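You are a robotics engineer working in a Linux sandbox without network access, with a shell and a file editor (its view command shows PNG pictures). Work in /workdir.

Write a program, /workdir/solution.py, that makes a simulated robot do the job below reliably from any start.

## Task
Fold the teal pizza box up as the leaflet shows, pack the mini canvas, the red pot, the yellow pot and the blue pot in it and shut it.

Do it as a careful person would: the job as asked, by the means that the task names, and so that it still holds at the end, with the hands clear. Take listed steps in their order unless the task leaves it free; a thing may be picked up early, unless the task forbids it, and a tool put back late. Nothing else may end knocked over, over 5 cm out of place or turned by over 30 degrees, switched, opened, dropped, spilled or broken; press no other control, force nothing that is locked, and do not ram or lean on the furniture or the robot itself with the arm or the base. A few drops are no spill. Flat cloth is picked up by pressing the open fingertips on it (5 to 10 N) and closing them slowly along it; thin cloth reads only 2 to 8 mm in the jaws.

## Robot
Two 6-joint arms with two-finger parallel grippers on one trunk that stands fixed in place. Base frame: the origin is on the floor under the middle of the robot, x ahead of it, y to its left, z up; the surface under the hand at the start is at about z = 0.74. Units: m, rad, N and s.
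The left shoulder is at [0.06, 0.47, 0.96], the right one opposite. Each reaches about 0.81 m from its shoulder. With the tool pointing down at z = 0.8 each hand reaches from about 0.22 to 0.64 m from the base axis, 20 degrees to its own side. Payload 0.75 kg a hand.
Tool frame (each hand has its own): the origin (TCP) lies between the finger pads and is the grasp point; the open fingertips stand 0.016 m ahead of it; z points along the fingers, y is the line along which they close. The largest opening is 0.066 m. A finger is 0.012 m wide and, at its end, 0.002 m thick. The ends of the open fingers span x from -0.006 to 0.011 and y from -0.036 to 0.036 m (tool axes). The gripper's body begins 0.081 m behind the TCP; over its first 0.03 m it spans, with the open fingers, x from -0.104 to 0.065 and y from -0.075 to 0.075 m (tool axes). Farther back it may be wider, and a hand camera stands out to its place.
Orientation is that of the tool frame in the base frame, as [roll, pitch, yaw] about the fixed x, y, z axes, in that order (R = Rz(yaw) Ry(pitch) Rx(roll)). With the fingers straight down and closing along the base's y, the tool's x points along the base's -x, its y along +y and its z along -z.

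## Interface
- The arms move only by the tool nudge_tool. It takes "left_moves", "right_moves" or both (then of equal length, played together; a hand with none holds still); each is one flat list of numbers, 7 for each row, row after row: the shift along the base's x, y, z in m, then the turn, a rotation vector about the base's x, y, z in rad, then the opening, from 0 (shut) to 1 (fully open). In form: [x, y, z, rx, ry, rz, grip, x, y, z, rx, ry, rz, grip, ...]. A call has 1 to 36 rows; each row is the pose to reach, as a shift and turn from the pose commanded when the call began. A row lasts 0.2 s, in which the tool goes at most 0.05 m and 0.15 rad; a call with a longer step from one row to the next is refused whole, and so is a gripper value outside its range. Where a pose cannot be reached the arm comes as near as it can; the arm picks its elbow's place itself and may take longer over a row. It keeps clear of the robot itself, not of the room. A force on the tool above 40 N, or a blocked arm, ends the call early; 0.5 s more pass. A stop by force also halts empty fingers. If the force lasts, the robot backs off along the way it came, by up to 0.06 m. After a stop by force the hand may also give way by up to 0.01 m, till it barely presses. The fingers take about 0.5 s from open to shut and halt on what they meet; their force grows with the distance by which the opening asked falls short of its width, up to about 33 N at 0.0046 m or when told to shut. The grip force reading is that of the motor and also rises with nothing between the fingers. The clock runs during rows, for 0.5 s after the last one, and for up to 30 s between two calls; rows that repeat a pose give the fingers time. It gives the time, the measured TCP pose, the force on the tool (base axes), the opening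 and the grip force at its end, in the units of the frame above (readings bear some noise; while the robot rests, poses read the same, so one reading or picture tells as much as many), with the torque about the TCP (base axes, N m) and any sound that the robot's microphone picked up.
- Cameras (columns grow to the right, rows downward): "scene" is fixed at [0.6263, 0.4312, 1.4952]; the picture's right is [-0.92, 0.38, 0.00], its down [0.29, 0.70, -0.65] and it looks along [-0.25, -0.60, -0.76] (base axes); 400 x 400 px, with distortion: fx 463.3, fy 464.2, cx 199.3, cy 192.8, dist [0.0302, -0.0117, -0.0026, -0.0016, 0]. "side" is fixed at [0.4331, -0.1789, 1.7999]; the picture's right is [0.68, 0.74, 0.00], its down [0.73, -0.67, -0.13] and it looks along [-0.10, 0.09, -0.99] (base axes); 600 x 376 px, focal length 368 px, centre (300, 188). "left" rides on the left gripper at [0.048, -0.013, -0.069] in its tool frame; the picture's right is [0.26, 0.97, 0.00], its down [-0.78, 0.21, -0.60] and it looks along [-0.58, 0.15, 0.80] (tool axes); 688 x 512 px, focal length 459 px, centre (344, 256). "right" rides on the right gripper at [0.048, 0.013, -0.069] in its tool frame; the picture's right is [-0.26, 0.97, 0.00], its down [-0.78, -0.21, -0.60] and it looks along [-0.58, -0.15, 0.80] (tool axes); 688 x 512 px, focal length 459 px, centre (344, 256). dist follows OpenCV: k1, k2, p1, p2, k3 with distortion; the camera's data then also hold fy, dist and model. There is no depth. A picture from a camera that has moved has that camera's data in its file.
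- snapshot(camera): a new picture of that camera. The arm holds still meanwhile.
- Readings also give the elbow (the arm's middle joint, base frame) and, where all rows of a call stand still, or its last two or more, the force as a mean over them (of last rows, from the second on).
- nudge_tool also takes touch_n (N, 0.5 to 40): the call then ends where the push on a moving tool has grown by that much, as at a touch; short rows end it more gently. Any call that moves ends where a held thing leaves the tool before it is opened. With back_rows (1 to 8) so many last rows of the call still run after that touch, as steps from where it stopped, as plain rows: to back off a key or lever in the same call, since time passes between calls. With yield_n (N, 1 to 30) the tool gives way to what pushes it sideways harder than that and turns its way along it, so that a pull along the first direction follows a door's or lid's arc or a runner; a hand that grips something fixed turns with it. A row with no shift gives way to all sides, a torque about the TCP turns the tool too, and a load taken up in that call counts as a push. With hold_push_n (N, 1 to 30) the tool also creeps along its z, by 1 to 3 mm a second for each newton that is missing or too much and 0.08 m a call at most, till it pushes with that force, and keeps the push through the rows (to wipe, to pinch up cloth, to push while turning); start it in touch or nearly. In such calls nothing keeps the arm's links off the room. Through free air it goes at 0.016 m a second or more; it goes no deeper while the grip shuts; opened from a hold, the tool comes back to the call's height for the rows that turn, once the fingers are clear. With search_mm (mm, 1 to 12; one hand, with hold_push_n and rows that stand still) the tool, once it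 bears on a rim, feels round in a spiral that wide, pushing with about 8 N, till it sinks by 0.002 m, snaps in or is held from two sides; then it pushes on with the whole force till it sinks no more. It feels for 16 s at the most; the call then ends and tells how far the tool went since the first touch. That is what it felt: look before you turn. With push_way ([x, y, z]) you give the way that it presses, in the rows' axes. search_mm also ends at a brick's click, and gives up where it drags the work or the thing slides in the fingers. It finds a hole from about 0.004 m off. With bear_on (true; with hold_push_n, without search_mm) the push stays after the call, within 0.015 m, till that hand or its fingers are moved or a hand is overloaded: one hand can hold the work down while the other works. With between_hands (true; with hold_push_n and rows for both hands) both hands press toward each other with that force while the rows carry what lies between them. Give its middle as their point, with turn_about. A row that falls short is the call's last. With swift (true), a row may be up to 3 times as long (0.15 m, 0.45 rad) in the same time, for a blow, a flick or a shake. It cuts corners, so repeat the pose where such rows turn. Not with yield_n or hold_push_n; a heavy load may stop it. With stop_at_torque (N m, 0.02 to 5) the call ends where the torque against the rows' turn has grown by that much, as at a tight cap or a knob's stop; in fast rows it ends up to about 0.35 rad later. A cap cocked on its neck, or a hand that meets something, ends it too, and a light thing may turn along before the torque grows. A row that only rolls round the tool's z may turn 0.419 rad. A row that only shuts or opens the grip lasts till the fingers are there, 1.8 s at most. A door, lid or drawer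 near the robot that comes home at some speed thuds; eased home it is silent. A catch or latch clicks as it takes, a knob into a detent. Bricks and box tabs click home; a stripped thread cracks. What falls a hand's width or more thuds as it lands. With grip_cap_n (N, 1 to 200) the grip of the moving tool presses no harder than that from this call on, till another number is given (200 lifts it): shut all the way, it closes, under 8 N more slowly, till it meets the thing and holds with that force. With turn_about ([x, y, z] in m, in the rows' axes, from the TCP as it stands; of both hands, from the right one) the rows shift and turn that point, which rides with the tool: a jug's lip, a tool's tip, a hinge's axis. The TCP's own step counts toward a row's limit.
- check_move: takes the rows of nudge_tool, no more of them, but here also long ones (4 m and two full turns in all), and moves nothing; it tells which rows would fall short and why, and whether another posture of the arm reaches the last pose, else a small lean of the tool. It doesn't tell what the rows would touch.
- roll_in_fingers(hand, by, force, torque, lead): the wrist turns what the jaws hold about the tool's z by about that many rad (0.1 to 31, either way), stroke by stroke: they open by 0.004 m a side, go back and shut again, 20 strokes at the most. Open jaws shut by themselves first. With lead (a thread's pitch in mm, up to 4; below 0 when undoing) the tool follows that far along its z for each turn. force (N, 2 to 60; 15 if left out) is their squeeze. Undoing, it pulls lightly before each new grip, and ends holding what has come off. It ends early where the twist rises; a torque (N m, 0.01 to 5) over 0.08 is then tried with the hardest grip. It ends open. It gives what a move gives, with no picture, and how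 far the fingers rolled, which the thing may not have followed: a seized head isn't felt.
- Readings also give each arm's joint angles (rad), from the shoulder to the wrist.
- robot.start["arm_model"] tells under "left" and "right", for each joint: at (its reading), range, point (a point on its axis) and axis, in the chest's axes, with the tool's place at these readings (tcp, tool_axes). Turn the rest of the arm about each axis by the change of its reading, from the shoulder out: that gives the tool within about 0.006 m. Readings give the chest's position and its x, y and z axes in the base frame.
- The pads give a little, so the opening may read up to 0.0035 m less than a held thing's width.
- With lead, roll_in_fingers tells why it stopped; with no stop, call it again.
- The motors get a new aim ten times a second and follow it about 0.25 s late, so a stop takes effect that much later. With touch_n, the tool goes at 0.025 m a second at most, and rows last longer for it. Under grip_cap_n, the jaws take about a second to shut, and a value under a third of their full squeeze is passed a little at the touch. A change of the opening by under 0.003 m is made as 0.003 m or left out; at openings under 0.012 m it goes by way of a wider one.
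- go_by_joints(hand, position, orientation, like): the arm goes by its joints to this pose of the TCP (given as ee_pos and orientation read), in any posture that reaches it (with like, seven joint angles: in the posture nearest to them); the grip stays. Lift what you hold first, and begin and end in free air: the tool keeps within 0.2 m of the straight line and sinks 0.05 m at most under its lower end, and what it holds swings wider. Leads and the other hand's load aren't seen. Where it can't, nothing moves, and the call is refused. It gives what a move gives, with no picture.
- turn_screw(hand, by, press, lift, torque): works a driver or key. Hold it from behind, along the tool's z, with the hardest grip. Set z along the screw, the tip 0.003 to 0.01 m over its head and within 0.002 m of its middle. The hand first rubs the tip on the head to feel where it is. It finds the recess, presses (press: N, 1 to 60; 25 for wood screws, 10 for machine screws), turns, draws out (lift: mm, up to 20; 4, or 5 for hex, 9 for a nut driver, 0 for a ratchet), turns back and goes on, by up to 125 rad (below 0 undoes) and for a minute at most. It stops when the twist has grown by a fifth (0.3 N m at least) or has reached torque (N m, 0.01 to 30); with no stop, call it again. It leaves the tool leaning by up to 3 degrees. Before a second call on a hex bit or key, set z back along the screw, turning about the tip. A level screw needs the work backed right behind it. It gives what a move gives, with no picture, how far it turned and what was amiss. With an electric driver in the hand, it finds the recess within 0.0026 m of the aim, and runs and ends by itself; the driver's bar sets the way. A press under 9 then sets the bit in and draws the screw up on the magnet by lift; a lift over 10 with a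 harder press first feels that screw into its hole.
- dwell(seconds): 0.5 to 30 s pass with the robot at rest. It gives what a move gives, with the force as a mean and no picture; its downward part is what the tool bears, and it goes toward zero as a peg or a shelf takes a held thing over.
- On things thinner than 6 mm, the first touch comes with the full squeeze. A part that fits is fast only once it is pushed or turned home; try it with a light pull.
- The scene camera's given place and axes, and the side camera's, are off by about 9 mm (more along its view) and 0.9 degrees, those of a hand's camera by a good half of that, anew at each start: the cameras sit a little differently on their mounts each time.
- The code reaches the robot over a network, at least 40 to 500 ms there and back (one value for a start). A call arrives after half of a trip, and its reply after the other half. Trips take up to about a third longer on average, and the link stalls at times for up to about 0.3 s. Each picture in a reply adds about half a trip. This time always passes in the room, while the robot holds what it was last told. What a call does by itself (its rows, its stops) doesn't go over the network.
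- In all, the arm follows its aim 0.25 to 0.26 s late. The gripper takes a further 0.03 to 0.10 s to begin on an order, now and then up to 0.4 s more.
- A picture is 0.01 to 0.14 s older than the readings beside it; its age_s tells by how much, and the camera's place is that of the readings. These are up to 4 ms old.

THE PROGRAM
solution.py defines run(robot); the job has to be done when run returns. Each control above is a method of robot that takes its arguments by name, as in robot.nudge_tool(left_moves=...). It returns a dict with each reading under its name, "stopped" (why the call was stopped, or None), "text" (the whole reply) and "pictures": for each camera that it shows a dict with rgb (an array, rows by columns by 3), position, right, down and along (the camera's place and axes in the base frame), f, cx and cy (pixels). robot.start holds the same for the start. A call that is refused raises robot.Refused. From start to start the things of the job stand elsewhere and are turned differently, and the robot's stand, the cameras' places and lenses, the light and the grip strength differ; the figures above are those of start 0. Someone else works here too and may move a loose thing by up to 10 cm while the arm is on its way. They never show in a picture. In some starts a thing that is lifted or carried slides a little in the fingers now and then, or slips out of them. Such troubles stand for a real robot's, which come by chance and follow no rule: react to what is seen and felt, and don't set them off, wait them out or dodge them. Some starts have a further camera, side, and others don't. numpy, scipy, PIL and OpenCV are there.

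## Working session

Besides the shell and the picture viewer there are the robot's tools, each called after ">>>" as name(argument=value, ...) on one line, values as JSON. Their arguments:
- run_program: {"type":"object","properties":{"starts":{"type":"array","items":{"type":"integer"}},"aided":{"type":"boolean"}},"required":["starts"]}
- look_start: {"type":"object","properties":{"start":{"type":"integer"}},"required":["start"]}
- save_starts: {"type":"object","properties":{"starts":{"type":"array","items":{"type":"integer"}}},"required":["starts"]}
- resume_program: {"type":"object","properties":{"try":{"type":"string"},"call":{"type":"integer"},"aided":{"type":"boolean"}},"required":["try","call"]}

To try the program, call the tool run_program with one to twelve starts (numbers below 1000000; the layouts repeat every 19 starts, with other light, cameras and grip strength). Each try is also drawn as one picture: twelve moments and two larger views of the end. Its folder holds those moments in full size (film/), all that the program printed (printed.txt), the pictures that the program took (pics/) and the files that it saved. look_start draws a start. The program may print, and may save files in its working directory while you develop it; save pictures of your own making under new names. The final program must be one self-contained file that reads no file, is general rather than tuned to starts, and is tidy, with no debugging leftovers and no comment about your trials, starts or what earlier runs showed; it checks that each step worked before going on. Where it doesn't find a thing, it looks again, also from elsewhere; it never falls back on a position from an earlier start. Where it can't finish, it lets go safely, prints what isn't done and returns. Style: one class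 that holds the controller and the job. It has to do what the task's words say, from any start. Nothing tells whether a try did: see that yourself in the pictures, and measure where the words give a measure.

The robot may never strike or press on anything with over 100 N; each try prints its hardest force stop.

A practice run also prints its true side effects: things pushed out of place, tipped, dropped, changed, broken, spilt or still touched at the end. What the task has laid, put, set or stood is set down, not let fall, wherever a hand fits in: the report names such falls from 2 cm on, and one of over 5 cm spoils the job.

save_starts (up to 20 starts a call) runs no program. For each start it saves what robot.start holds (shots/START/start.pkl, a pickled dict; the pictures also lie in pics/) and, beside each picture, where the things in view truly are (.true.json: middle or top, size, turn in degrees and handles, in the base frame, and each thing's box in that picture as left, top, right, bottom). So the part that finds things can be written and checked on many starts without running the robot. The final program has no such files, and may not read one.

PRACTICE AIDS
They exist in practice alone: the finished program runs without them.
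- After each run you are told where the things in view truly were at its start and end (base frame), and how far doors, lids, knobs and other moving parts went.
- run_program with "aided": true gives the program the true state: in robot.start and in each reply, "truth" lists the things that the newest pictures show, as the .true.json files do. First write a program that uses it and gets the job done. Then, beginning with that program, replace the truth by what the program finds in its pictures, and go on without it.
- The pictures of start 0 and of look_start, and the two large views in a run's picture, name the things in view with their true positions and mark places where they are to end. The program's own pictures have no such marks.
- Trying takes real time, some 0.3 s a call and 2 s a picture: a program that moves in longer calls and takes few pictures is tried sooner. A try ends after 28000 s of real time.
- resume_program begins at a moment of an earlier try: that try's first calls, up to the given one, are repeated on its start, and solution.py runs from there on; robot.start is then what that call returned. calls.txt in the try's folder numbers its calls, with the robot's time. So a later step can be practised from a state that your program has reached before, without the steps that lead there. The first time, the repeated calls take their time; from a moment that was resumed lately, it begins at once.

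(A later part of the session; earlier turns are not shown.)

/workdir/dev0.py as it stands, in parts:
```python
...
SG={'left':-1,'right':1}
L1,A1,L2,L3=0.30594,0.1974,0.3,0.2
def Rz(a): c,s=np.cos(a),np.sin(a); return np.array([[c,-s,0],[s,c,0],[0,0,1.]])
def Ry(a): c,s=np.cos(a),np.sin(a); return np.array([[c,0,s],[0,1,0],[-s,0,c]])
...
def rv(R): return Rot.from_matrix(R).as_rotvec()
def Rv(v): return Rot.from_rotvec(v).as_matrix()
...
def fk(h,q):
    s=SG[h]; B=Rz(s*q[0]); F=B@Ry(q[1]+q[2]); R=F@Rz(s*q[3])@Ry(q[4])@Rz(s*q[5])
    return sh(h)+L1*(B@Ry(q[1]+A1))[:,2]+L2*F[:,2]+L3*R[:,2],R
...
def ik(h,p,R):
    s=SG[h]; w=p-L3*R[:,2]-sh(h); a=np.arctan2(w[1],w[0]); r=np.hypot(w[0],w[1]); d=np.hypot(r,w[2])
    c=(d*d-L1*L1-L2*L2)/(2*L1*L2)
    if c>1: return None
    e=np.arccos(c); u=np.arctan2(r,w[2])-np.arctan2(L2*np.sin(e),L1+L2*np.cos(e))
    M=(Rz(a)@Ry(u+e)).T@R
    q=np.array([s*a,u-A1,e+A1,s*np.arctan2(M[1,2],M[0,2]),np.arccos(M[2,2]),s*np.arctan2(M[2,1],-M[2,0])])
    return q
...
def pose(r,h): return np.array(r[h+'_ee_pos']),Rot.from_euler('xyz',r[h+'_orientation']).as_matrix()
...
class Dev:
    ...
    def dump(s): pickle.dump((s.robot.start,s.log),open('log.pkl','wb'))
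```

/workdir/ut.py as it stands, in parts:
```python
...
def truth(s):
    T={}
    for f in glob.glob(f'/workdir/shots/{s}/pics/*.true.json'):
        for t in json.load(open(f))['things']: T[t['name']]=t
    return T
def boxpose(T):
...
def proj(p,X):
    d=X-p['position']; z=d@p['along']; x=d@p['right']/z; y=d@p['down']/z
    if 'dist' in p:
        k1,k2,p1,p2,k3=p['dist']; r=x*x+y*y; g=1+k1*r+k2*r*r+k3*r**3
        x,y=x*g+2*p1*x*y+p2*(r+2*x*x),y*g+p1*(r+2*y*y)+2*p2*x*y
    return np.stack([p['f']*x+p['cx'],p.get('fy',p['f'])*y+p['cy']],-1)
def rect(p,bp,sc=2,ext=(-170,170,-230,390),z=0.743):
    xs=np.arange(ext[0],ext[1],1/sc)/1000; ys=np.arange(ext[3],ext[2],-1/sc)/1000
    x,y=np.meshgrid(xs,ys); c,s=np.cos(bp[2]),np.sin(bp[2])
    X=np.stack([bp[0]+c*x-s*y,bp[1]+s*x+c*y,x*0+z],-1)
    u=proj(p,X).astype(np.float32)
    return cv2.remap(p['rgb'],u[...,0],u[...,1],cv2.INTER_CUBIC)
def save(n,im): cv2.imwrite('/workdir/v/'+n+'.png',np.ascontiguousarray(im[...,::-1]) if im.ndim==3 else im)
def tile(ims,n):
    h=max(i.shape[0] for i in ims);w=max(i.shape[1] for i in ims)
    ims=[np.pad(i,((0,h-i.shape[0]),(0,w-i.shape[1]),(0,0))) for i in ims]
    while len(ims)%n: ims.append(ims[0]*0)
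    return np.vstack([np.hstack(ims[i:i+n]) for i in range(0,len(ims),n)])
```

```bash
cd /workdir; python3 -c "
from ut import *; import dev0; from dev0 import *
from scipy.optimize import least_squares
st,log=pickle.load(open('runs/003_start17/log.pkl','rb'))
G=[l for l in log if l[0]=='go']
def res(x):
    dev0.L1,dev0.A1,dev0.L2,dev0.L3=x
    return np.concatenate([fk(l[1],q6(l[-1],l[1]))[0]-pose(l[-1],l[1])[0] for l in G])
o=least_squares(res,[L1,A1,L2,L3]); print(o.x,o.fun.std())
qp=None
for l in G[:48]:
    h=l[1]; qc=ik(h,l[2],l[3]); q=q6(l[-1],h)
    print(h[0],(l[2]*1000).round(),((pose(l[-1],h)[0]-l[2])*1000).round(1),'dq',((q-qc)*1000).round(),'step',((qc-qp)*1000).round() if qp is not None else '', l[-1].get(h+'_wrist_force')); qp=qc
I=[l[2]['pictures'][l[1]]['rgb'] for l in log if l[0]=='snap']
save('a',tile([cv2.resize(i,(344,256),interpolation=cv2.INTER_AREA) for i in I[20:50]],6))
"
```

```text
[0.3058 0.1956 0.3001 0.1998] 0.0003148467787601633
l [ 330.  360. 1020.] [ 2.4  1.7 -0.4] dq [-12.   8.  -7.   3.   2.  -3.] step  [5.6, -1.7, 0.3]
r [ 330. -360. 1020.] [0.2 1.3 6. ] dq [-12.   4. -24.  23.  28. -10.] step [0. 0. 0. 0. 0. 0.] [8.7, 3.7, 2.8]
l [360. 100. 950.] [ 0.2  4.4 -3.1] dq [-6. -4. 15. -2. -3.  5.] step [ 503.  652. -617.   -0.  -35.  103.] [-7.1, 8.7, -1.5]
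l [397. 133. 819.] [-1.   0.4  1.3] dq [ -6.   0.  -8.  27.  22. -27.] step [  -94.    57.   404.   -37.  -678. -1774.] [0.3, -1.4, 3.0]
l [359.  76. 839.] [-0.2  6.  -1.9] dq [ -4.  -8.  22. -10.  -7.  -2.] step [ 138.   75. -233.    3.  285. 2011.] [-6.2, 8.5, 0.3]
l [321.  87. 889.] [-0.8  0.9 -8.7] dq [ -6.  19.   0.  14.  -2. -11.] step [   -2.  -169.   109.   146.    59. -1339.] [6.4, -9.4, -1.7]
l [396.  75. 838.] [ 0.   7.6 -3.1] dq [-16.  -6.  17.  26.  -3. -30.] step [  57.  202. -118. -522. -135.  408.] [-5.3, 9.0, 2.4]
l [392.  78. 836.] [ 2.5  4.4 -4.3] dq [-16.   5.   1.  23.  -3. -34.] step [  4. -12.  31.  -6. -16.  14.] [4.4, -4.3, 0.6]
l [387.  75. 834.] [ 1.7  4.4 -3.6] dq [-15.   1.   8.  24.  -6. -32.] step [12.  5. -3. -2.  2. 13.] [2.9, -3.8, 0.6]
l [394.  70. 835.] [-2.2  5.9 -3.8] dq [ -9.  -8.  24.  18. -11. -23.] step [ -6.  21. -41.   7.  16. -16.] [-5.9, 8.7, 1.3]
l [385.  70. 839.] [ 2.   4.6 -8.7] dq [-15.  13.   5.  21. -10. -30.] step [ 15. -20.  22.  -3.   3.  16.] [4.1, -7.3, -0.7]
l [384.  67. 840.] [ 0.8  7.2 -9.7] dq [-15.   8.  15.  19. -11. -30.] step [  4.   3. -10.   1.   7.   1.] [1.2, 1.9, -1.5]
l [387.  70. 847.] [ -3.4   6.7 -17. ] dq [ -7.  21.  17.  19. -10. -22.] step [ -8. -15.  -2.   6.  13. -16.] [0.4, -2.0, -6.0]
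l [296. -44. 848.] [ 2.   5.8 -4.4] dq [ -4.  -5.  28. -11. -11.  -6.] step [ 159.  255. -523.  326.  359. 1068.] [-5.4, 12.7, 0.4]
l [403.  71. 869.] [  0.2   2.9 -14.6] dq [ -5.  25.   6.   3. -11.  -2.] step [-301. -158.  221.   62.  -35. -827.] [8.7, -11.7, -2.3]
l [432.  -0. 821.] [ 1.   7.5 -5.6] dq [-14.   9.   1.  16.  18.  -5.] step [   34.   302.  -405.    22.    10. -1266.] [-11.0, 14.8, 1.7]
l [310.  10. 834.] [  0.3   7.  -15.6] dq [ -2.  29.   5. -13.   6.  -3.] step [ 248. -284.  508. -223. -147. 2953.] [3.2, -5.0, -4.7]
l [317.   7. 828.] [-4.2  3.8 -3.5] dq [  9.   2.  12. -13.  10.  10.] step [-11.  27. -28.   0.  -1. -11.] [-5.5, 11.5, 0.0]
l [319.   6. 829.] [-3.6  4.3 -3.6] dq [  8.  -0.  14. -14.   6.   9.] step [ -3.   6. -16.   1.   9.  -6.] [-5.6, 11.4, 0.8]
l [318.   6. 830.] [-2.1  4.5 -4.5] dq [  6.   4.  11. -14.   6.   6.] step [ 3. -3.  2.  0.  2.  2.] [-2.9, 7.0, 0.3]
l [315.   8. 828.] [-0.   3.3 -6.2] dq [  3.  14.  -1. -12.  11.  -0.] step [  3. -10.  26.  -2. -15.   7.] [3.1, -7.8, 0.1]
l [312.   9. 830.] [ 2.8  4.3 -9.5] dq [ -3.  22.  -8. -12.   9.   1.] step [ 6. -9. 10. -0.  0.  6.] [4.6, -10.1, -1.9]
l [311.   5. 832.] [  0.6   8.6 -11.7] dq [ -3.  16.  12. -13.   6.   1.] step [  4.   6. -20.   1.  15.   1.] [-2.0, 5.1, -3.0]
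l [ 315. -160.  861.] [  2.2   6.1 -12.7] dq [  1.  50. -69. -21.  67.   8.] step [  31.  378. -775.  240.  -15.  591.] [-5.3, 15.4, 0.8]
l [374. 131. 884.] [-1.6 -0.6 -9.6] dq [-1. 23. -6.  9.  5.  0.] step [ -340.  -652.  1060.   -68.    18. -2189.] [7.5, -9.4, -1.9]
l [394. -17. 862.] [ 0.7  6.2 -6.4] dq [ -6. -11.  44.  -3. -23.  -8.] step [  95.  447. -722.  151.  182.  222.] [-10.8, 13.9, -0.5]
l [382.  21. 850.] [  0.7   4.7 -14.8] dq [-10.  27.  -2.  15.   2.  -7.] step [  36. -170.  363. -178. -210. -427.] [8.7, -12.9, -2.8]
l [384.  24. 858.] [ -1.8   2.9 -15.7] dq [-4. 26.  5. 13. -7. -5.] step [ -6. -16.  -0.   1.  16.  -8.] [7.9, -11.6, -3.3]
l [377.  22. 863.] [  1.2   4.2 -14.7] dq [-10.  24.   4.  13.  -6. -15.] step [ 13. -14.   7.  -2.   8.  13.] [9.4, -12.6, -2.3]
l [372.  17. 865.] [ -0.3   6.5 -17.2] dq [ -9.  23.  17.  12.  -8. -14.] step [ 14.   1. -10.  -2.   9.  14.] [2.4, -4.4, -4.2]
l [376.  15. 868.] [ -2.    5.1 -10.5] dq [-6.  6. 21. 11. -8. -9.] step [ -4.  15. -34.   1.  19.  -5.] [-4.7, 6.9, -1.9]
l [377.  21. 868.] [ -3.4   1.9 -15.8] dq [-0. 24.  8. 11. -5. -8.] step [ -7. -18.  34.   0. -16.  -6.] [8.5, -14.2, -2.6]
l [380.  17. 867.] [-4.4  3.5 -8.4] dq [-0.  3. 23. 10. -7. -8.] step [ -2.  21. -35.   1.  14.  -4.] [-5.0, 7.2, -2.0]
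l [ 347. -100.  923.] [ 1.9  3.6 -8.7] dq [-13.  28. -37.  30.  33. -23.] step [ 235.  277. -652. -292.  231. -862.] [-5.8, 17.3, -1.9]
l [377.  48. 840.] [ -2.8   2.6 -12.9] dq [ 3. 22.  6. -6. -5. -7.] step [-264. -363.  910.  287. -447. 1464.] [7.9, -11.8, -3.6]
l [319.  -5. 875.] [  2.1   5.1 -12.4] dq [ -2.  24.  -7. -26.  22.  18.] step [ 125. -166.  245.   62. -410. 1548.] [6.9, -9.8, -3.2]
l [323.  65. 841.] [-3.5  3.7 -2.5] dq [  6.  -8.  20. -11. -10.  17.] step [ -229.    65.   -20.   483.   382. -1386.] [-7.1, 6.1, 1.9]
l [323.  63. 837.] [-2.8  4.6 -2.6] dq [  1.  -7.  20. -10.  -6.  14.] step [ 3. 10. -6.  1. -5. -0.] [-6.4, 7.1, 2.4]
l [322.  64. 845.] [ -3.    5.7 -10.1] dq [  1.   9.  18. -11. -11.   5.] step [  0. -16.   0.  -6.  14.   9.] [-2.7, 2.2, -3.8]
l [323.  69. 852.] [-2.3  1.2 -9.7] dq [  6.  16.   5. -10. -10.   8.] step [ -8. -23.  14.  -3.  12.  -3.] [6.6, -8.8, -4.2]
l [323.  76. 855.] [-2.   1.6 -9.9] dq [  6.  18.   5. -12. -10.  14.] step [-10. -18.  20.   1.   2. -11.] [6.6, -8.1, -2.4]
l [321.  77. 855.] [-1.2  1.2 -9.8] dq [  5.  18.   0. -14.  -6.  15.] step [ 1. -5.  9.  1. -4. -1.] [7.0, -8.6, -3.9]
l [320.  76. 855.] [-0.7  2.6 -9.3] dq [  2.  17.   4. -13.  -7.  11.] step [ 3. -1. -0. -1.  0.  3.] [7.1, -8.7, -3.4]
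l [355. -14. 847.] [ 1.2  6.2 -4.9] dq [-15.   6.   7.  20.  12. -10.] step [  186.   297.  -556.  -454.   185. -1536.] [-6.7, 9.7, 1.5]
l [376. -30. 861.] [ 0.7  5.1 -5.8] dq [-11.   4.  13.  20.   3. -18.] step [  -2.  153. -343.  -40.  244.   48.] [-8.0, 13.2, -0.2]
l [359.  12. 895.] [ -1.2   1.  -14.9] dq [  8.  41. -28. -21.  27.   8.] step [-105. -233.  336.  257.  -83. 2650.] [8.6, -12.0, -1.0]
l [400. -10. 865.] [-2.9  3.9 -6. ] dq [  6.   2.  12. -21.   5.  14.] step [ -49.  153. -167.   58.  -51. -357.] [-11.7, 11.2, -0.5]
l [401. -10. 864.] [-3.2  3.1 -5.1] dq [  8.   1.  11. -19.   6.  15.] step [-1.  2. -1.  0. -0. -2.] [-10.7, 11.1, -0.1]
```

View /workdir/v/a.png

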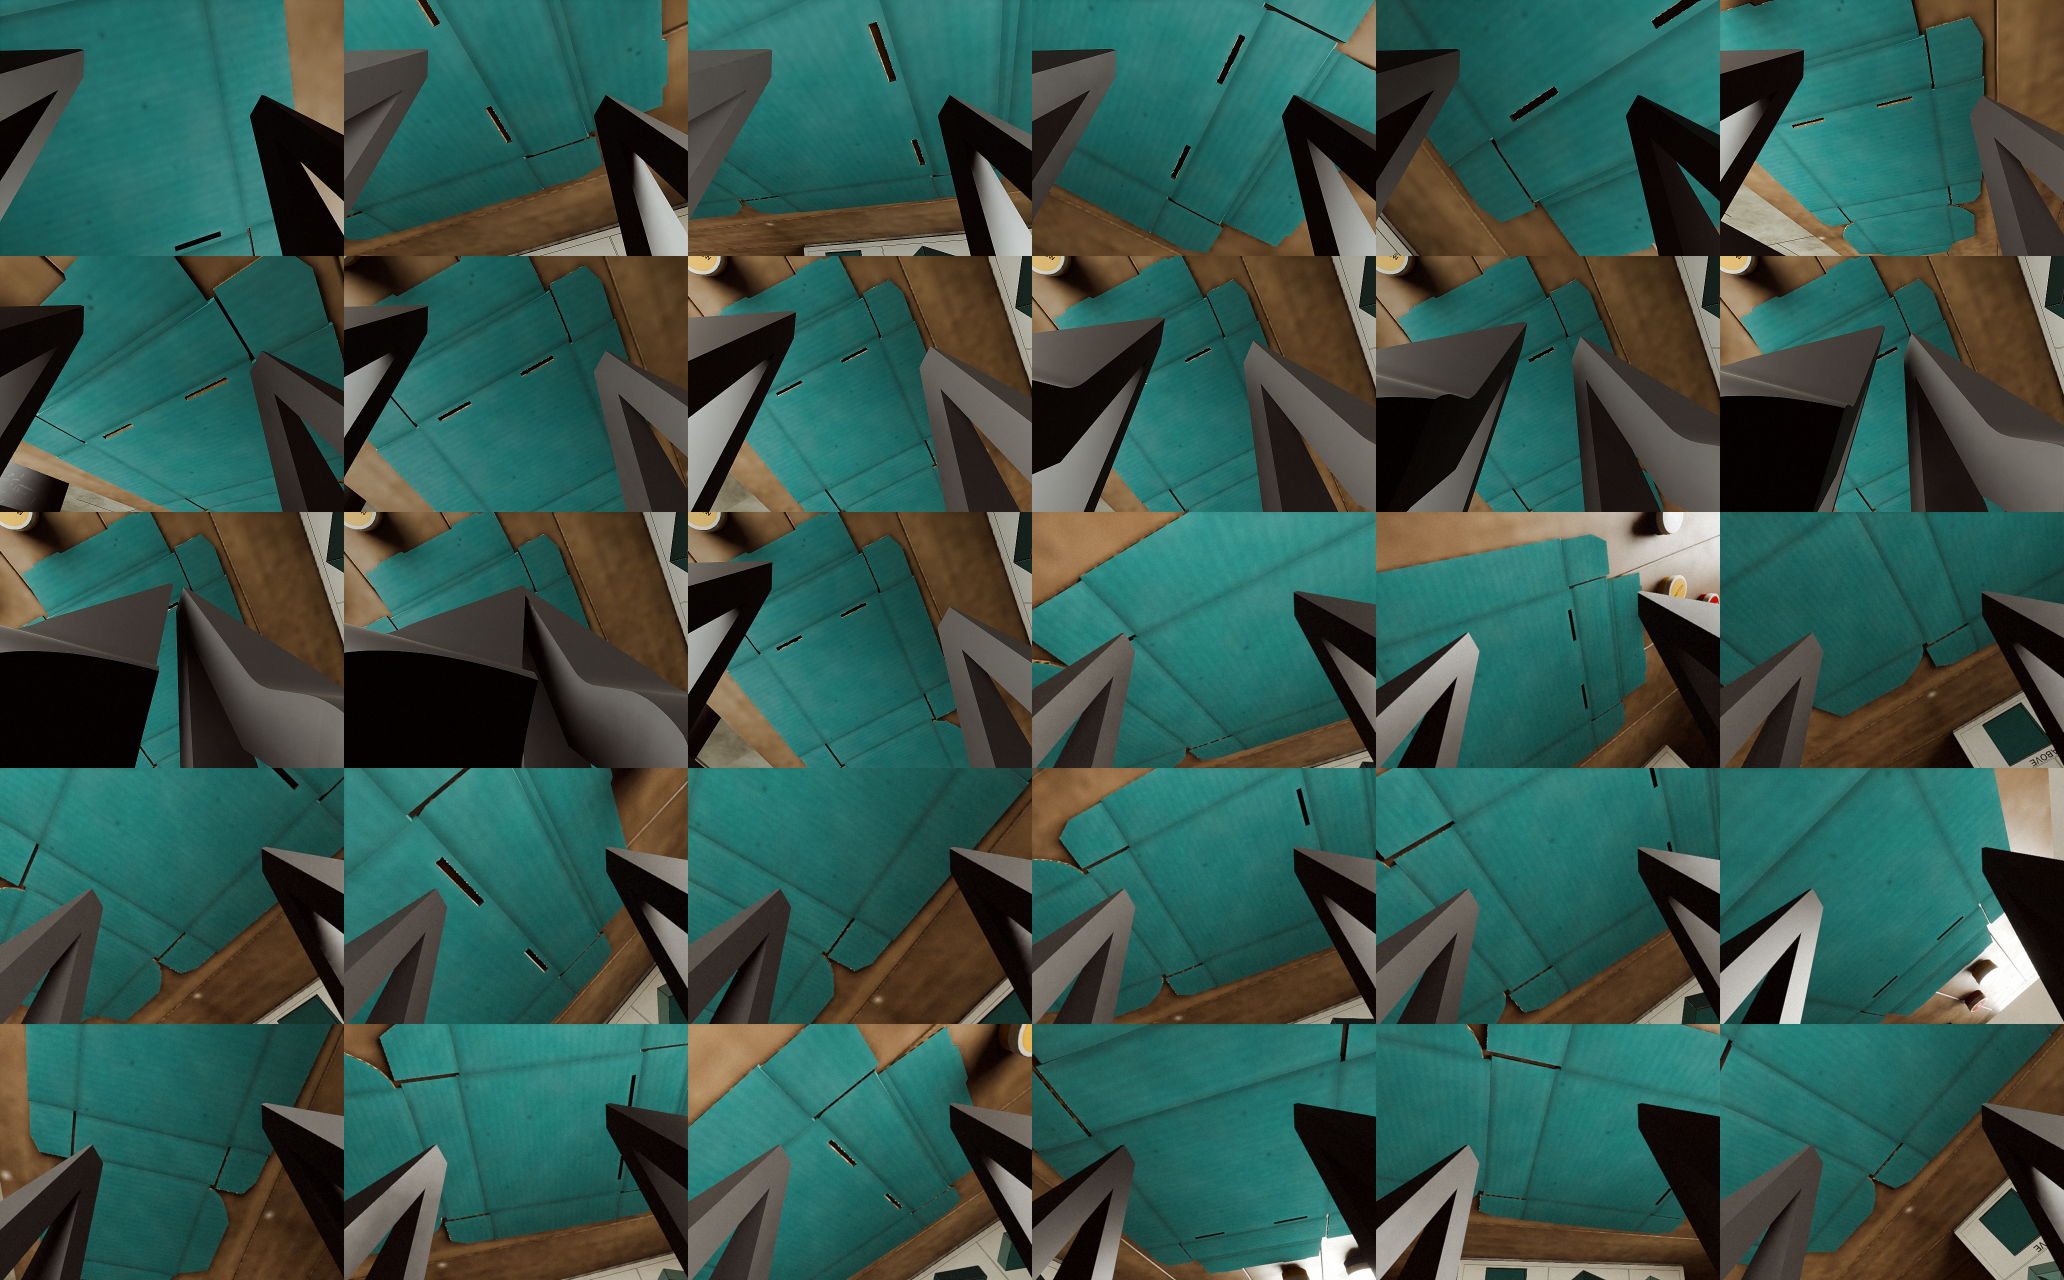

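```bash
cd /workdir; sed -i 's/^L1,A1,L2,L3=.*/L1,A1,L2,L3=0.3058,0.1956,0.3001,0.1998/' dev0.py; cat > flatfit.py <<'EOF'
from ut import *
from dev0 import Rv,rv,Rz
HALF=[(0,-199.5),(31,-199.5),(31,-202),(65,-202),(65,-199.5),(81,-199.5),(83,-149.4),(85,-142.5)]
SIL=[[(0,-199.5),(29,-199.5)],[(68,-199.5),(81,-199.5),(83,-151)],[(90,-146.5),(127,-146.5),(137,-128),(137.7,-88),(137.7,88),(137,128),(127,145),(92,145)],[(125,198),(125,293),(84,310)],[(77,318),(66,358),(0,358)]]
LIN=[[(86.5,-86),(86.5,86)],[(0,-91.5),(84,-91.5)],[(0,91.5),(84,91.5)],[(0,142.8),(80,142.8)],[(0,315.9),(76,315.9)],[(82,150),(82,308)],[(92,88.3),(136,88.3)],[(92,-88.3),(136,-88.3)]]
DARK=[[(32,-84.6),(65,-84.6)],[(88,-94),(88,-140)],[(88,94),(88,140)]]
def samples():
    P=[];D=[];K=[]
    for k,L in enumerate((SIL,LIN,DARK)):
        for pl in L:
            for a,b in zip(pl,pl[1:]):
                a,b=np.array(a,float),np.array(b,float); n=max(1,int(np.linalg.norm(b-a)/4)); d=(b-a)/np.linalg.norm(b-a)
                for t in (np.arange(n)+.5)/n:
                    p=a+(b-a)*t; o=np.array([d[1],-d[0]])
                    P+=[p,p*[-1,1]];D+=[o,o*[-1,1]];K+=[k,k]
    return np.array(P)/1000,np.array(D),np.array(K)
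P,N,K=samples()
def feats(rgb):
    f=cv2.GaussianBlur(rgb.astype(np.float32),(0,0),0.8)
    T=(f[...,1]-f[...,0])/(f[...,1]+f[...,0]+8)
    return T,np.log(f[...,1]+6)
def adj(p,x):
    R=Rv(x[3:]); q=dict(p); q['position']=p['position']+x[:3]
    for k in('right','down','along'): q[k]=R@p[k]
    return q
def fit(p,bp,mask,x0=None,z=0.7428):
    T,G=feats(p['rgb']); H,W=T.shape
    X=np.c_[P,np.zeros(len(P))]@Rz(bp[2]).T+[bp[0],bp[1],z]; X2=X+np.c_[N,np.zeros(len(P))]@Rz(bp[2]).T*1e-3
    Gb=cv2.GaussianBlur(G,(0,0),1.5)
    def run(x,rad):
        for r in rad:
            q=adj(p,x); u=proj(q,X); n=proj(q,X2)-u
            t=proj(q,X+np.cross([0,0,1],X2-X))-u; t/=np.linalg.norm(t,axis=1,keepdims=True); sc=(n*t[:,::-1]*[1,-1]).sum(1); n=t[:,::-1]*[1,-1]*np.sign(sc)[:,None]; sc=abs(sc)
            ok=((X-q['position'])@q['along']>0.03)&(u[:,0]>4)&(u[:,0]<W-5)&(u[:,1]>4)&(u[:,1]<H-5)
            ok[ok]&=~mask[u[ok,1].astype(int),u[ok,0].astype(int)]
            i=np.flatnonzero(ok)
            if len(i)<10: return x,0,0
            s=np.arange(-r,r+1.)
            def smp(I,off):
                w=(u[i,None]+n[i,None]*(s[None,:]+off[:,None])[...,None]).astype(np.float32)
                return cv2.remap(I,w[...,0].copy(),w[...,1].copy(),cv2.INTER_LINEAR,borderMode=cv2.BORDER_REPLICATE)
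            o=np.ones(len(i)); wd=np.maximum(sc[i]*3.5,3)
            S=np.where((K[i]==0)[:,None],(smp(T,-1.5*o)-smp(T,1.5*o))*(smp(T,3*o)<-0.03)/0.3,
              np.where((K[i]==1)[:,None],(np.minimum(smp(Gb,wd),smp(Gb,-wd))-smp(Gb,0*o))*(smp(T,0*o)>0.1)/0.06,
                 (np.minimum(smp(T,wd*1.3),smp(T,-wd*1.3))-(smp(T,0*o)+smp(T,wd*.4)+smp(T,-wd*.4))/3)/0.25))
            S=S*(smp(mask.astype(np.float32),0*o)==0)
            j=S.argmax(1); w=np.clip(S.max(1),0,1)**2; d=s[j]
            J=np.stack([((proj(adj(p,x+e*1e-5),X[i])-u[i])*n[i]).sum(1)/1e-5 for e in np.eye(6)],1)
            pr=np.diag(1/np.array([.02]*3+[.1]*3)**2); dx=np.zeros(6)
            for c in (r,r/2,r/4,max(r/6,1)):
                ww=w/(1+((d-J@dx)/c)**2)**2/max(1,r/5)**2; A=J.T@(J*ww[:,None])+pr
                dx=np.linalg.solve(A,J.T@(ww*d)-pr@x)
            x=x+dx
        return x,(w*(abs(d)<2.5)).sum()-0.3*len(i),np.sqrt(np.diag(np.linalg.inv(A)))
    rng=np.random.default_rng(0); best=None
    for k in range(12 if x0 is None else 1):
        x=(np.r_[rng.normal(size=3)*.005,rng.normal(size=3)*.04]*(k>0)) if x0 is None else x0
        o=run(x,[40,40,25,25,15,10,6,4,4])
        if best is None or o[1]>best[1]: best=o
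    return best,proj(adj(p,best[0]),X)
EOF
python3 -c "
from flatfit import *
st,log=pickle.load(open('runs/003_start17/log.pkl','rb'))
bp=boxpose(truth(17)); out=[]; ims=[]
for h in('left','right'):
    S=[l[2] for l in log if l[0]=='snap' and l[1]==h][:28]
    m=np.median([feats(r['pictures'][h]['rgb'])[0]<0.08 for r in S],axis=0)>.5
    m=np.mean([feats(r['pictures'][h]['rgb'])[0]<0.08 for r in S],axis=0)>.95
    m=cv2.dilate(m.astype(np.uint8),np.ones((9,9)))>0
    for r in S:
        p=r['pictures'][h]; (x,s,sd),u=fit(p,bp,m); out.append((h,r,x,s,sd,m))
        print(h,(x[:3]*1000).round(1),np.degrees(x[3:]).round(1),round(s),(np.array(sd)*1000).round(1))
        im=p['rgb'].copy()
        for a in u:
            if abs(a).max()<2000: cv2.circle(im,tuple(a.round().astype(int)),2,(255,0,0),-1)
        ims.append(cv2.resize(im,(258,192),interpolation=cv2.INTER_AREA))
pickle.dump(out,open('v/cal17.pkl','wb')); save('a',tile(ims,8))
"
```

```text
left [ -1.5 -15.9  -4.8] [ 2.8 -1.6 -3.1] 126 [0.4 0.2 0.2 0.7 1.4 1. ]
left [ 6.7 -8.5 -3.1] [ 3.8 -2.4 -1.9] 131 [0.6 0.3 0.4 1.1 2.2 1.5]
left [  0.3 -12.8  -5.1] [ 3.1 -2.9 -2.1] 266 [0.3 0.1 0.3 0.7 1.1 0.5]
left [  3.2 -16.5  -2.4] [ 2.6 -3.3 -2. ] 173 [0.4 0.2 0.3 1.1 1.4 1.3]
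left [ 7.3 -7.1 -9.1] [ 2.5 -4.3 -1.2] 186 [0.2 0.3 0.2 0.8 0.8 0.9]
left [  4.3 -11.9  -7.6] [ 3.5 -3.2 -1. ] 170 [0.4 0.2 0.3 0.9 1.8 0.8]
left [ -4.7 -12.   -5.7] [ 2.9 -2.7 -0.8] 111 [0.4 0.3 0.3 1.3 1.4 1.6]
left [ 8.6 -4.4 -6.1] [ 2.7 -3.4 -1.6] 120 [0.1 0.5 0.5 1.6 1.6 1.3]
left [  2.4  -1.9 -10.2] [ 3.  -2.2  0.2] 156 [0.3 0.3 0.4 1.5 1.8 0.8]
left [ 6.4 -8.  -5.2] [ 3.5 -2.8 -2. ] 175 [0.6 0.2 0.4 1.  1.8 1. ]
left [  4.5 -10.4 -10.2] [ 3.4 -3.3 -0.8] 153 [0.5 0.3 0.2 1.  1.9 1.2]
left [  4.3 -12.1  -6. ] [ 2.8 -3.  -1.5] 156 [0.3 0.2 0.2 0.9 1.2 0.7]
left [ -2.7 -13.5  -0.6] [ 2.3 -3.   0.6] 206 [0.7 0.4 0.6 2.  2.5 0.8]
left [  6.7 -11.6  -7. ] [ 3.5 -3.3 -1.8] 157 [0.5 0.3 0.4 1.1 1.9 1.3]
left [  1.5  -8.4 -10.6] [ 3.5 -1.9 -2.1] 154 [0.3 0.5 0.3 1.3 1.5 1.2]
left [  2.7  -4.8 -13.2] [ 3.3 -1.7 -3. ] 117 [0.2 0.3 0.5 1.5 2.1 0.9]
left [ -2.2 -13.   -4.1] [ 2.8 -2.9 -1.4] 185 [0.3 0.2 0.3 0.7 1.2 0.6]
left [ -2.9 -13.2  -4.6] [ 2.7 -3.2 -0.6] 189 [0.4 0.2 0.2 0.7 1.4 0.6]
left [  4.2  -6.8 -13.8] [ 5.2 -1.9 -0.9] 91 [0.6 0.5 0.4 2.4 2.3 1.4]
left [  2.   -5.1 -15.9] [ 4.5 -2.4 -0.9] 99 [0.7 0.6 0.3 2.1 2.9 1.4]
left [ -5.9   1.1 -16.8] [ 2.5 -2.2 -1.4] 60 [0.5 1.4 0.8 7.2 4.5 3.1]
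left [ 5.1 -9.6 -4.4] [ 4.  -2.2 -1.5] 116 [0.5 0.2 0.3 0.9 2.1 1.3]
left [  6.  -10.1  -8.2] [ 3.  -2.7 -2.6] 158 [0.2 0.2 0.4 0.7 1.5 1. ]
left [  0.5  -6.6 -16.2] [ 4.7 -1.9 -2.5] 98 [0.6 0.4 0.5 2.2 3.2 1. ]
left [ -6.7  -7.2 -18. ] [ 3.5 -2.3 -2.9] 55 [0.5 0.4 1.2 2.5 5.6 1.5]
left [ -1.4 -14.6  -5.7] [ 3.7 -1.6 -1.5] 327 [0.3 0.2 0.3 0.5 1.  0.5]
left [ -7.4 -12.3  -3.3] [ 4.1 -1.8 -1.3] 114 [0.3 0.2 0.3 0.7 1.3 1. ]
left [ -1.5 -14.5  -3.2] [ 2.9 -3.  -1.3] 137 [0.8 0.3 0.4 1.3 2.5 1.1]
right [  2.9  -5.4 -10.1] [-1.5  2.2 -0.2] 143 [0.1 0.3 0.3 1.  0.9 0.8]
right [ 1.1 -5.4 -5.7] [0.7 1.6 1.1] 175 [0.3 0.6 0.4 1.9 1.4 0.9]
right [ 2.6 -4.7 -7.9] [0.2 2.6 0.5] 156 [0.5 0.5 0.4 1.7 1.9 1.3]
right [  0.2  -6.  -10.2] [-0.   2.5  1.1] 205 [0.5 0.2 0.2 0.9 1.8 0.7]
right [ 5.5 -4.3 -9.2] [-0.4  2.   0.4] 62 [0.2 0.3 0.5 2.1 2.1 1.1]
right [  2.1  -2.8 -11. ] [0.1 2.7 1. ] 152 [0.5 0.4 0.3 1.8 2.  0.8]
right [ 0.2 -4.7 -9. ] [-0.5  2.3  0.7] 227 [0.4 0.4 0.3 1.2 1.5 0.8]
right [ 1.2  0.6 -8. ] [-0.9  1.9  0.5] 170 [0.4 0.3 0.3 1.3 1.7 0.9]
right [ 1.1 -2.9 -6. ] [-0.1  1.5  0.4] 83 [0.3 0.1 0.3 1.5 1.4 1. ]
right [  5.   -1.6 -10. ] [0.1 3.  0.7] 226 [0.6 0.2 0.2 0.8 1.9 0.7]
right [ 0.7 -5.6 -8.8] [-0.5  2.2  0.5] 205 [0.3 0.4 0.3 1.5 1.2 0.6]
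right [  4.2  -6.5 -10.9] [-1.2  2.1  0.5] 106 [0.2 0.3 0.5 1.6 1.6 0.9]
right [  2.6  -6.3 -10.7] [-0.6  1.2 -0.1] 118 [0.3 0.1 0.2 0.8 1.3 0.7]
right [ 3.3 -7.7 -7.3] [-1.2  2.2  0. ] 205 [0.2 0.2 0.5 0.9 1.6 0.6]
right [  5.4  -4.2 -10.5] [-0.6  2.8  0.4] 183 [0.6 0.4 0.3 1.2 2.4 1.1]
right [ 0.4  0.7 -4.3] [-0.2  1.9  0.7] 76 [0.4 1.1 0.3 5.6 2.1 1.1]
right [  7.1  -6.8 -12.3] [-0.4  1.9 -0. ] 165 [0.5 0.2 0.2 1.  1.6 0.9]
right [  5.   -7.9 -10.9] [0.6 1.6 1.3] 98 [0.9 0.5 0.4 1.8 2.6 2.5]
right [ 7.   3.7 -6.5] [-0.3  2.2  0.4] 152 [0.5 0.5 0.4 1.7 2.3 0.9]
right [ 1.3  0.6 -5.9] [0.5 2.2 0.4] 70 [0.5 0.6 0.2 3.1 1.9 1.4]
right [ 5.3 -7.2 -8.5] [-0.9  1.7  0.1] 73 [0.4 0.1 0.3 1.1 1.5 1.1]
right [  2.5  -5.9 -10.9] [-1.1  2.1  0.2] 165 [0.1 0.3 0.3 1.1 0.8 0.7]
right [ 0.5 -1.2 -7.9] [-0.1  1.8  0.5] 219 [0.3 0.3 0.4 1.  1.5 0.6]
right [  8.5 -12.2  -9.3] [-1.8  1.3 -0.7] 135 [0.4 0.5 0.3 1.4 1.8 1.2]
right [ 2.1 -7.6 -4.9] [0.1 3.  0.3] 142 [0.3 0.3 0.5 1.3 1.7 0.9]
right [  1.5  -1.9 -11.7] [-1.   1.7  0.4] 125 [0.4 0.5 0.3 1.8 1.8 1.3]
right [ 5.7  0.7 -5.7] [0.1 3.1 0.3] 70 [0.9 0.3 0.3 2.2 3.9 1.2]
right [  3.1  -6.4 -10.3] [-0.6  2.4 -0.1] 193 [0.3 0.2 0.3 0.8 1.2 0.7]
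```

View /workdir/v/a.png

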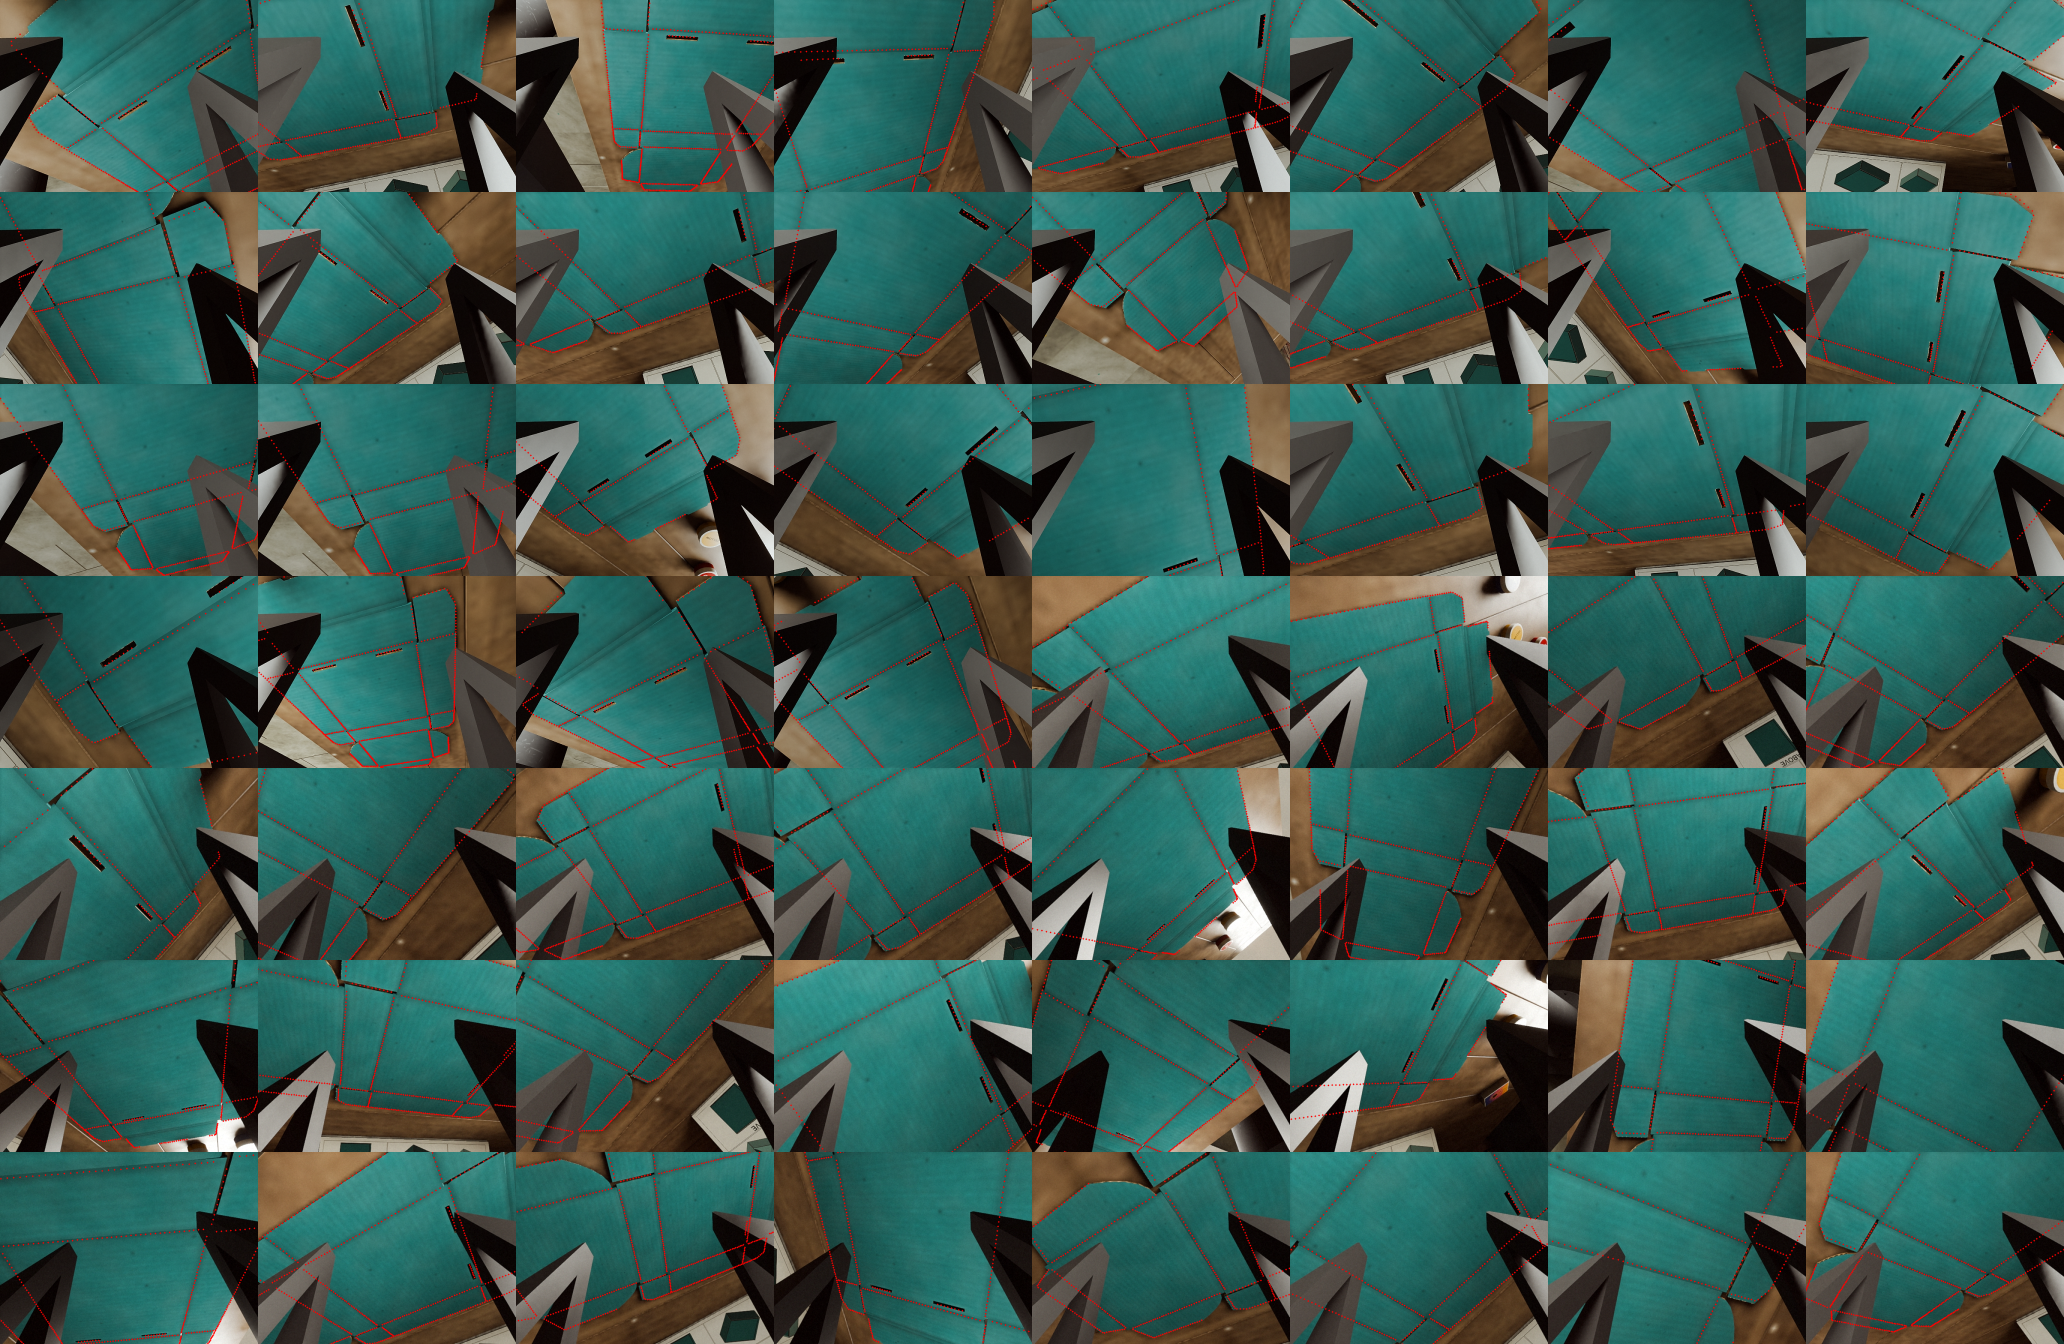

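```bash
cd /workdir; cat > mos.py <<'EOF'
from flatfit import *
out=pickle.load(open('v/cal17.pkl','rb')); bp=boxpose(truth(17))
acc=0;W=0
sc=4;ext=(-150,150,-215,375)
for h,r,x,s,sd,m in out:
    p=adj(r['pictures'][h],x); im=rect(p,bp,sc,ext,0.7428).astype(np.float32)
    q=dict(p); q['rgb']=(~m).astype(np.float32); q['rgb'][:3]=0;q['rgb'][-3:]=0;q['rgb'][:,:3]=0;q['rgb'][:,-3:]=0
    w=rect(q,bp,sc,ext,0.7428)>0.99
    xs=np.arange(ext[0],ext[1],1/sc)/1000; ys=np.arange(ext[3],ext[2],-1/sc)/1000
    X,Y=np.meshgrid(xs,ys); c=Rz(-bp[2])@(p['position']-[bp[0],bp[1],.743]); a=Rz(-bp[2])@p['along']
    w=w*((X-c[0])*a[0]+(Y-c[1])*a[1]-c[2]*a[2]>0.02)*(c[2]/((X-c[0])**2+(Y-c[1])**2+c[2]**2))**4
    acc=acc+im*w[...,None]; W=W+w
acc=acc+acc[:,::-1];W=W+W[:,::-1]
M=np.clip(acc/(W[...,None]+1e-9)*1.6,0,255).astype(np.uint8)[:,600:]
M=np.ascontiguousarray(M)
for y in range(-210,371,10):
    v=(375-y)*4; cv2.putText(M,str(y),(2,v+4),0,0.4,(255,255,0),1)
    for x in range(10,150,10): M[v-1:v+1,x*4-1:x*4+1]=(255,255,255) if x%50 else (255,0,0)
save('a',np.hstack([M[:790],M[700:1490],M[1570:]]))
EOF
python3 mos.py
cat > err.py <<'EOF'
from flatfit import *
from dev0 import *
from scipy.optimize import least_squares
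out=pickle.load(open('v/cal17.pkl','rb'))
def grav(h,q):
    # unit gravity levers about each joint for masses at elbow, wrist and hand
    s=SG[h]; B=Rz(s*q[0]); F=B@Ry(q[1]+q[2]); G=F@Rz(s*q[3]); R=G@Ry(q[4])@Rz(s*q[5])
    e=L1*(B@Ry(q[1]+A1))[:,2]; w=e+L2*F[:,2]; t=w+0.1*R[:,2]
    T=lambda ax,o,ms: sum(m*np.cross(p-o,[0,0,-9.8])@ax for m,p in ms)
    ms=[(0.8,e*.7),(0.8,(e+w)/2),(0.8,t)]
    return np.array([0,T(B[:,1],0,ms),T(B[:,1],e,ms[1:]),T(s*F[:,2],w,ms[2:]),T(G[:,1],w,ms[2:]),0])
for h in SG:
    O=[o for o in out if o[0]==h]
    def res(x,mode):
        r=[]
        for _,rd,c,s,sd,m in O:
            p=rd['pictures'][h]; P,R=pose(rd,h); q=ik(h,P,R); g=grav(h,q)
            dq=x[:6]+(x[12:18]*g if mode>0 else 0)+(x[18:24]*np.tanh(g/0.05) if mode>1 else 0)
            P2,R2=fk(h,q+dq)
            cp=R.T@(p['position']-P)+x[6:9]; cR=Rv(x[9:12])@R.T@np.c_[p['right'],p['down'],p['along']]
            t=adj(p,c); tR=np.c_[t['right'],t['down'],t['along']]
            E=tR@(R2@cR).T; tip=t['position']+E@R2@([0,0,0.016]-cp)
            r.append(np.r_[(tip-P2-R2@[0,0,0.016]-(x[24:27] if mode>2 else 0))*1000,np.degrees(rv(E))*2])
        return np.r_[np.ravel(r),x*10]
    for mode in range(4):
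        o=least_squares(res,np.zeros(27),args=(mode,),loss='soft_l1'); R_=o.fun[:-27].reshape(-1,6)
        print(h,mode,'rms',R_.std(0).round(2),'\n  off',np.degrees(o.x[:6]).round(2),'cam',(o.x[6:9]*1000).round(1),np.degrees(o.x[9:12]).round(2),'flex',np.degrees(o.x[12:18]).round(2),'play',np.degrees(o.x[18:24]).round(2),(o.x[24:]*1000).round(1))
    print(R_.round(1).T)
EOF
python3 err.py
```

```text
Traceback (most recent call last):
  File "/workdir/err.py", line 26, in <module>
    o=least_squares(res,np.zeros(27),args=(mode,),loss='soft_l1'); R_=o.fun[:-27].reshape(-1,6)
  File "/workdir/err.py", line 17, in res
    p=rd['pictures'][h]; P,R=pose(rd,h); q=ik(h,P,R); g=grav(h,q)
                             ~~~~^^^^^^
  File "/workdir/dev0.py", line 26, in pose
    def pose(r,h): return np.array(r[h+'_ee_pos']),Rot.from_euler('xyz',r[h+'_orientation']).as_matrix()
                                   ~^^^^^^^^^^^^^
KeyError: 'left_ee_pos'
```

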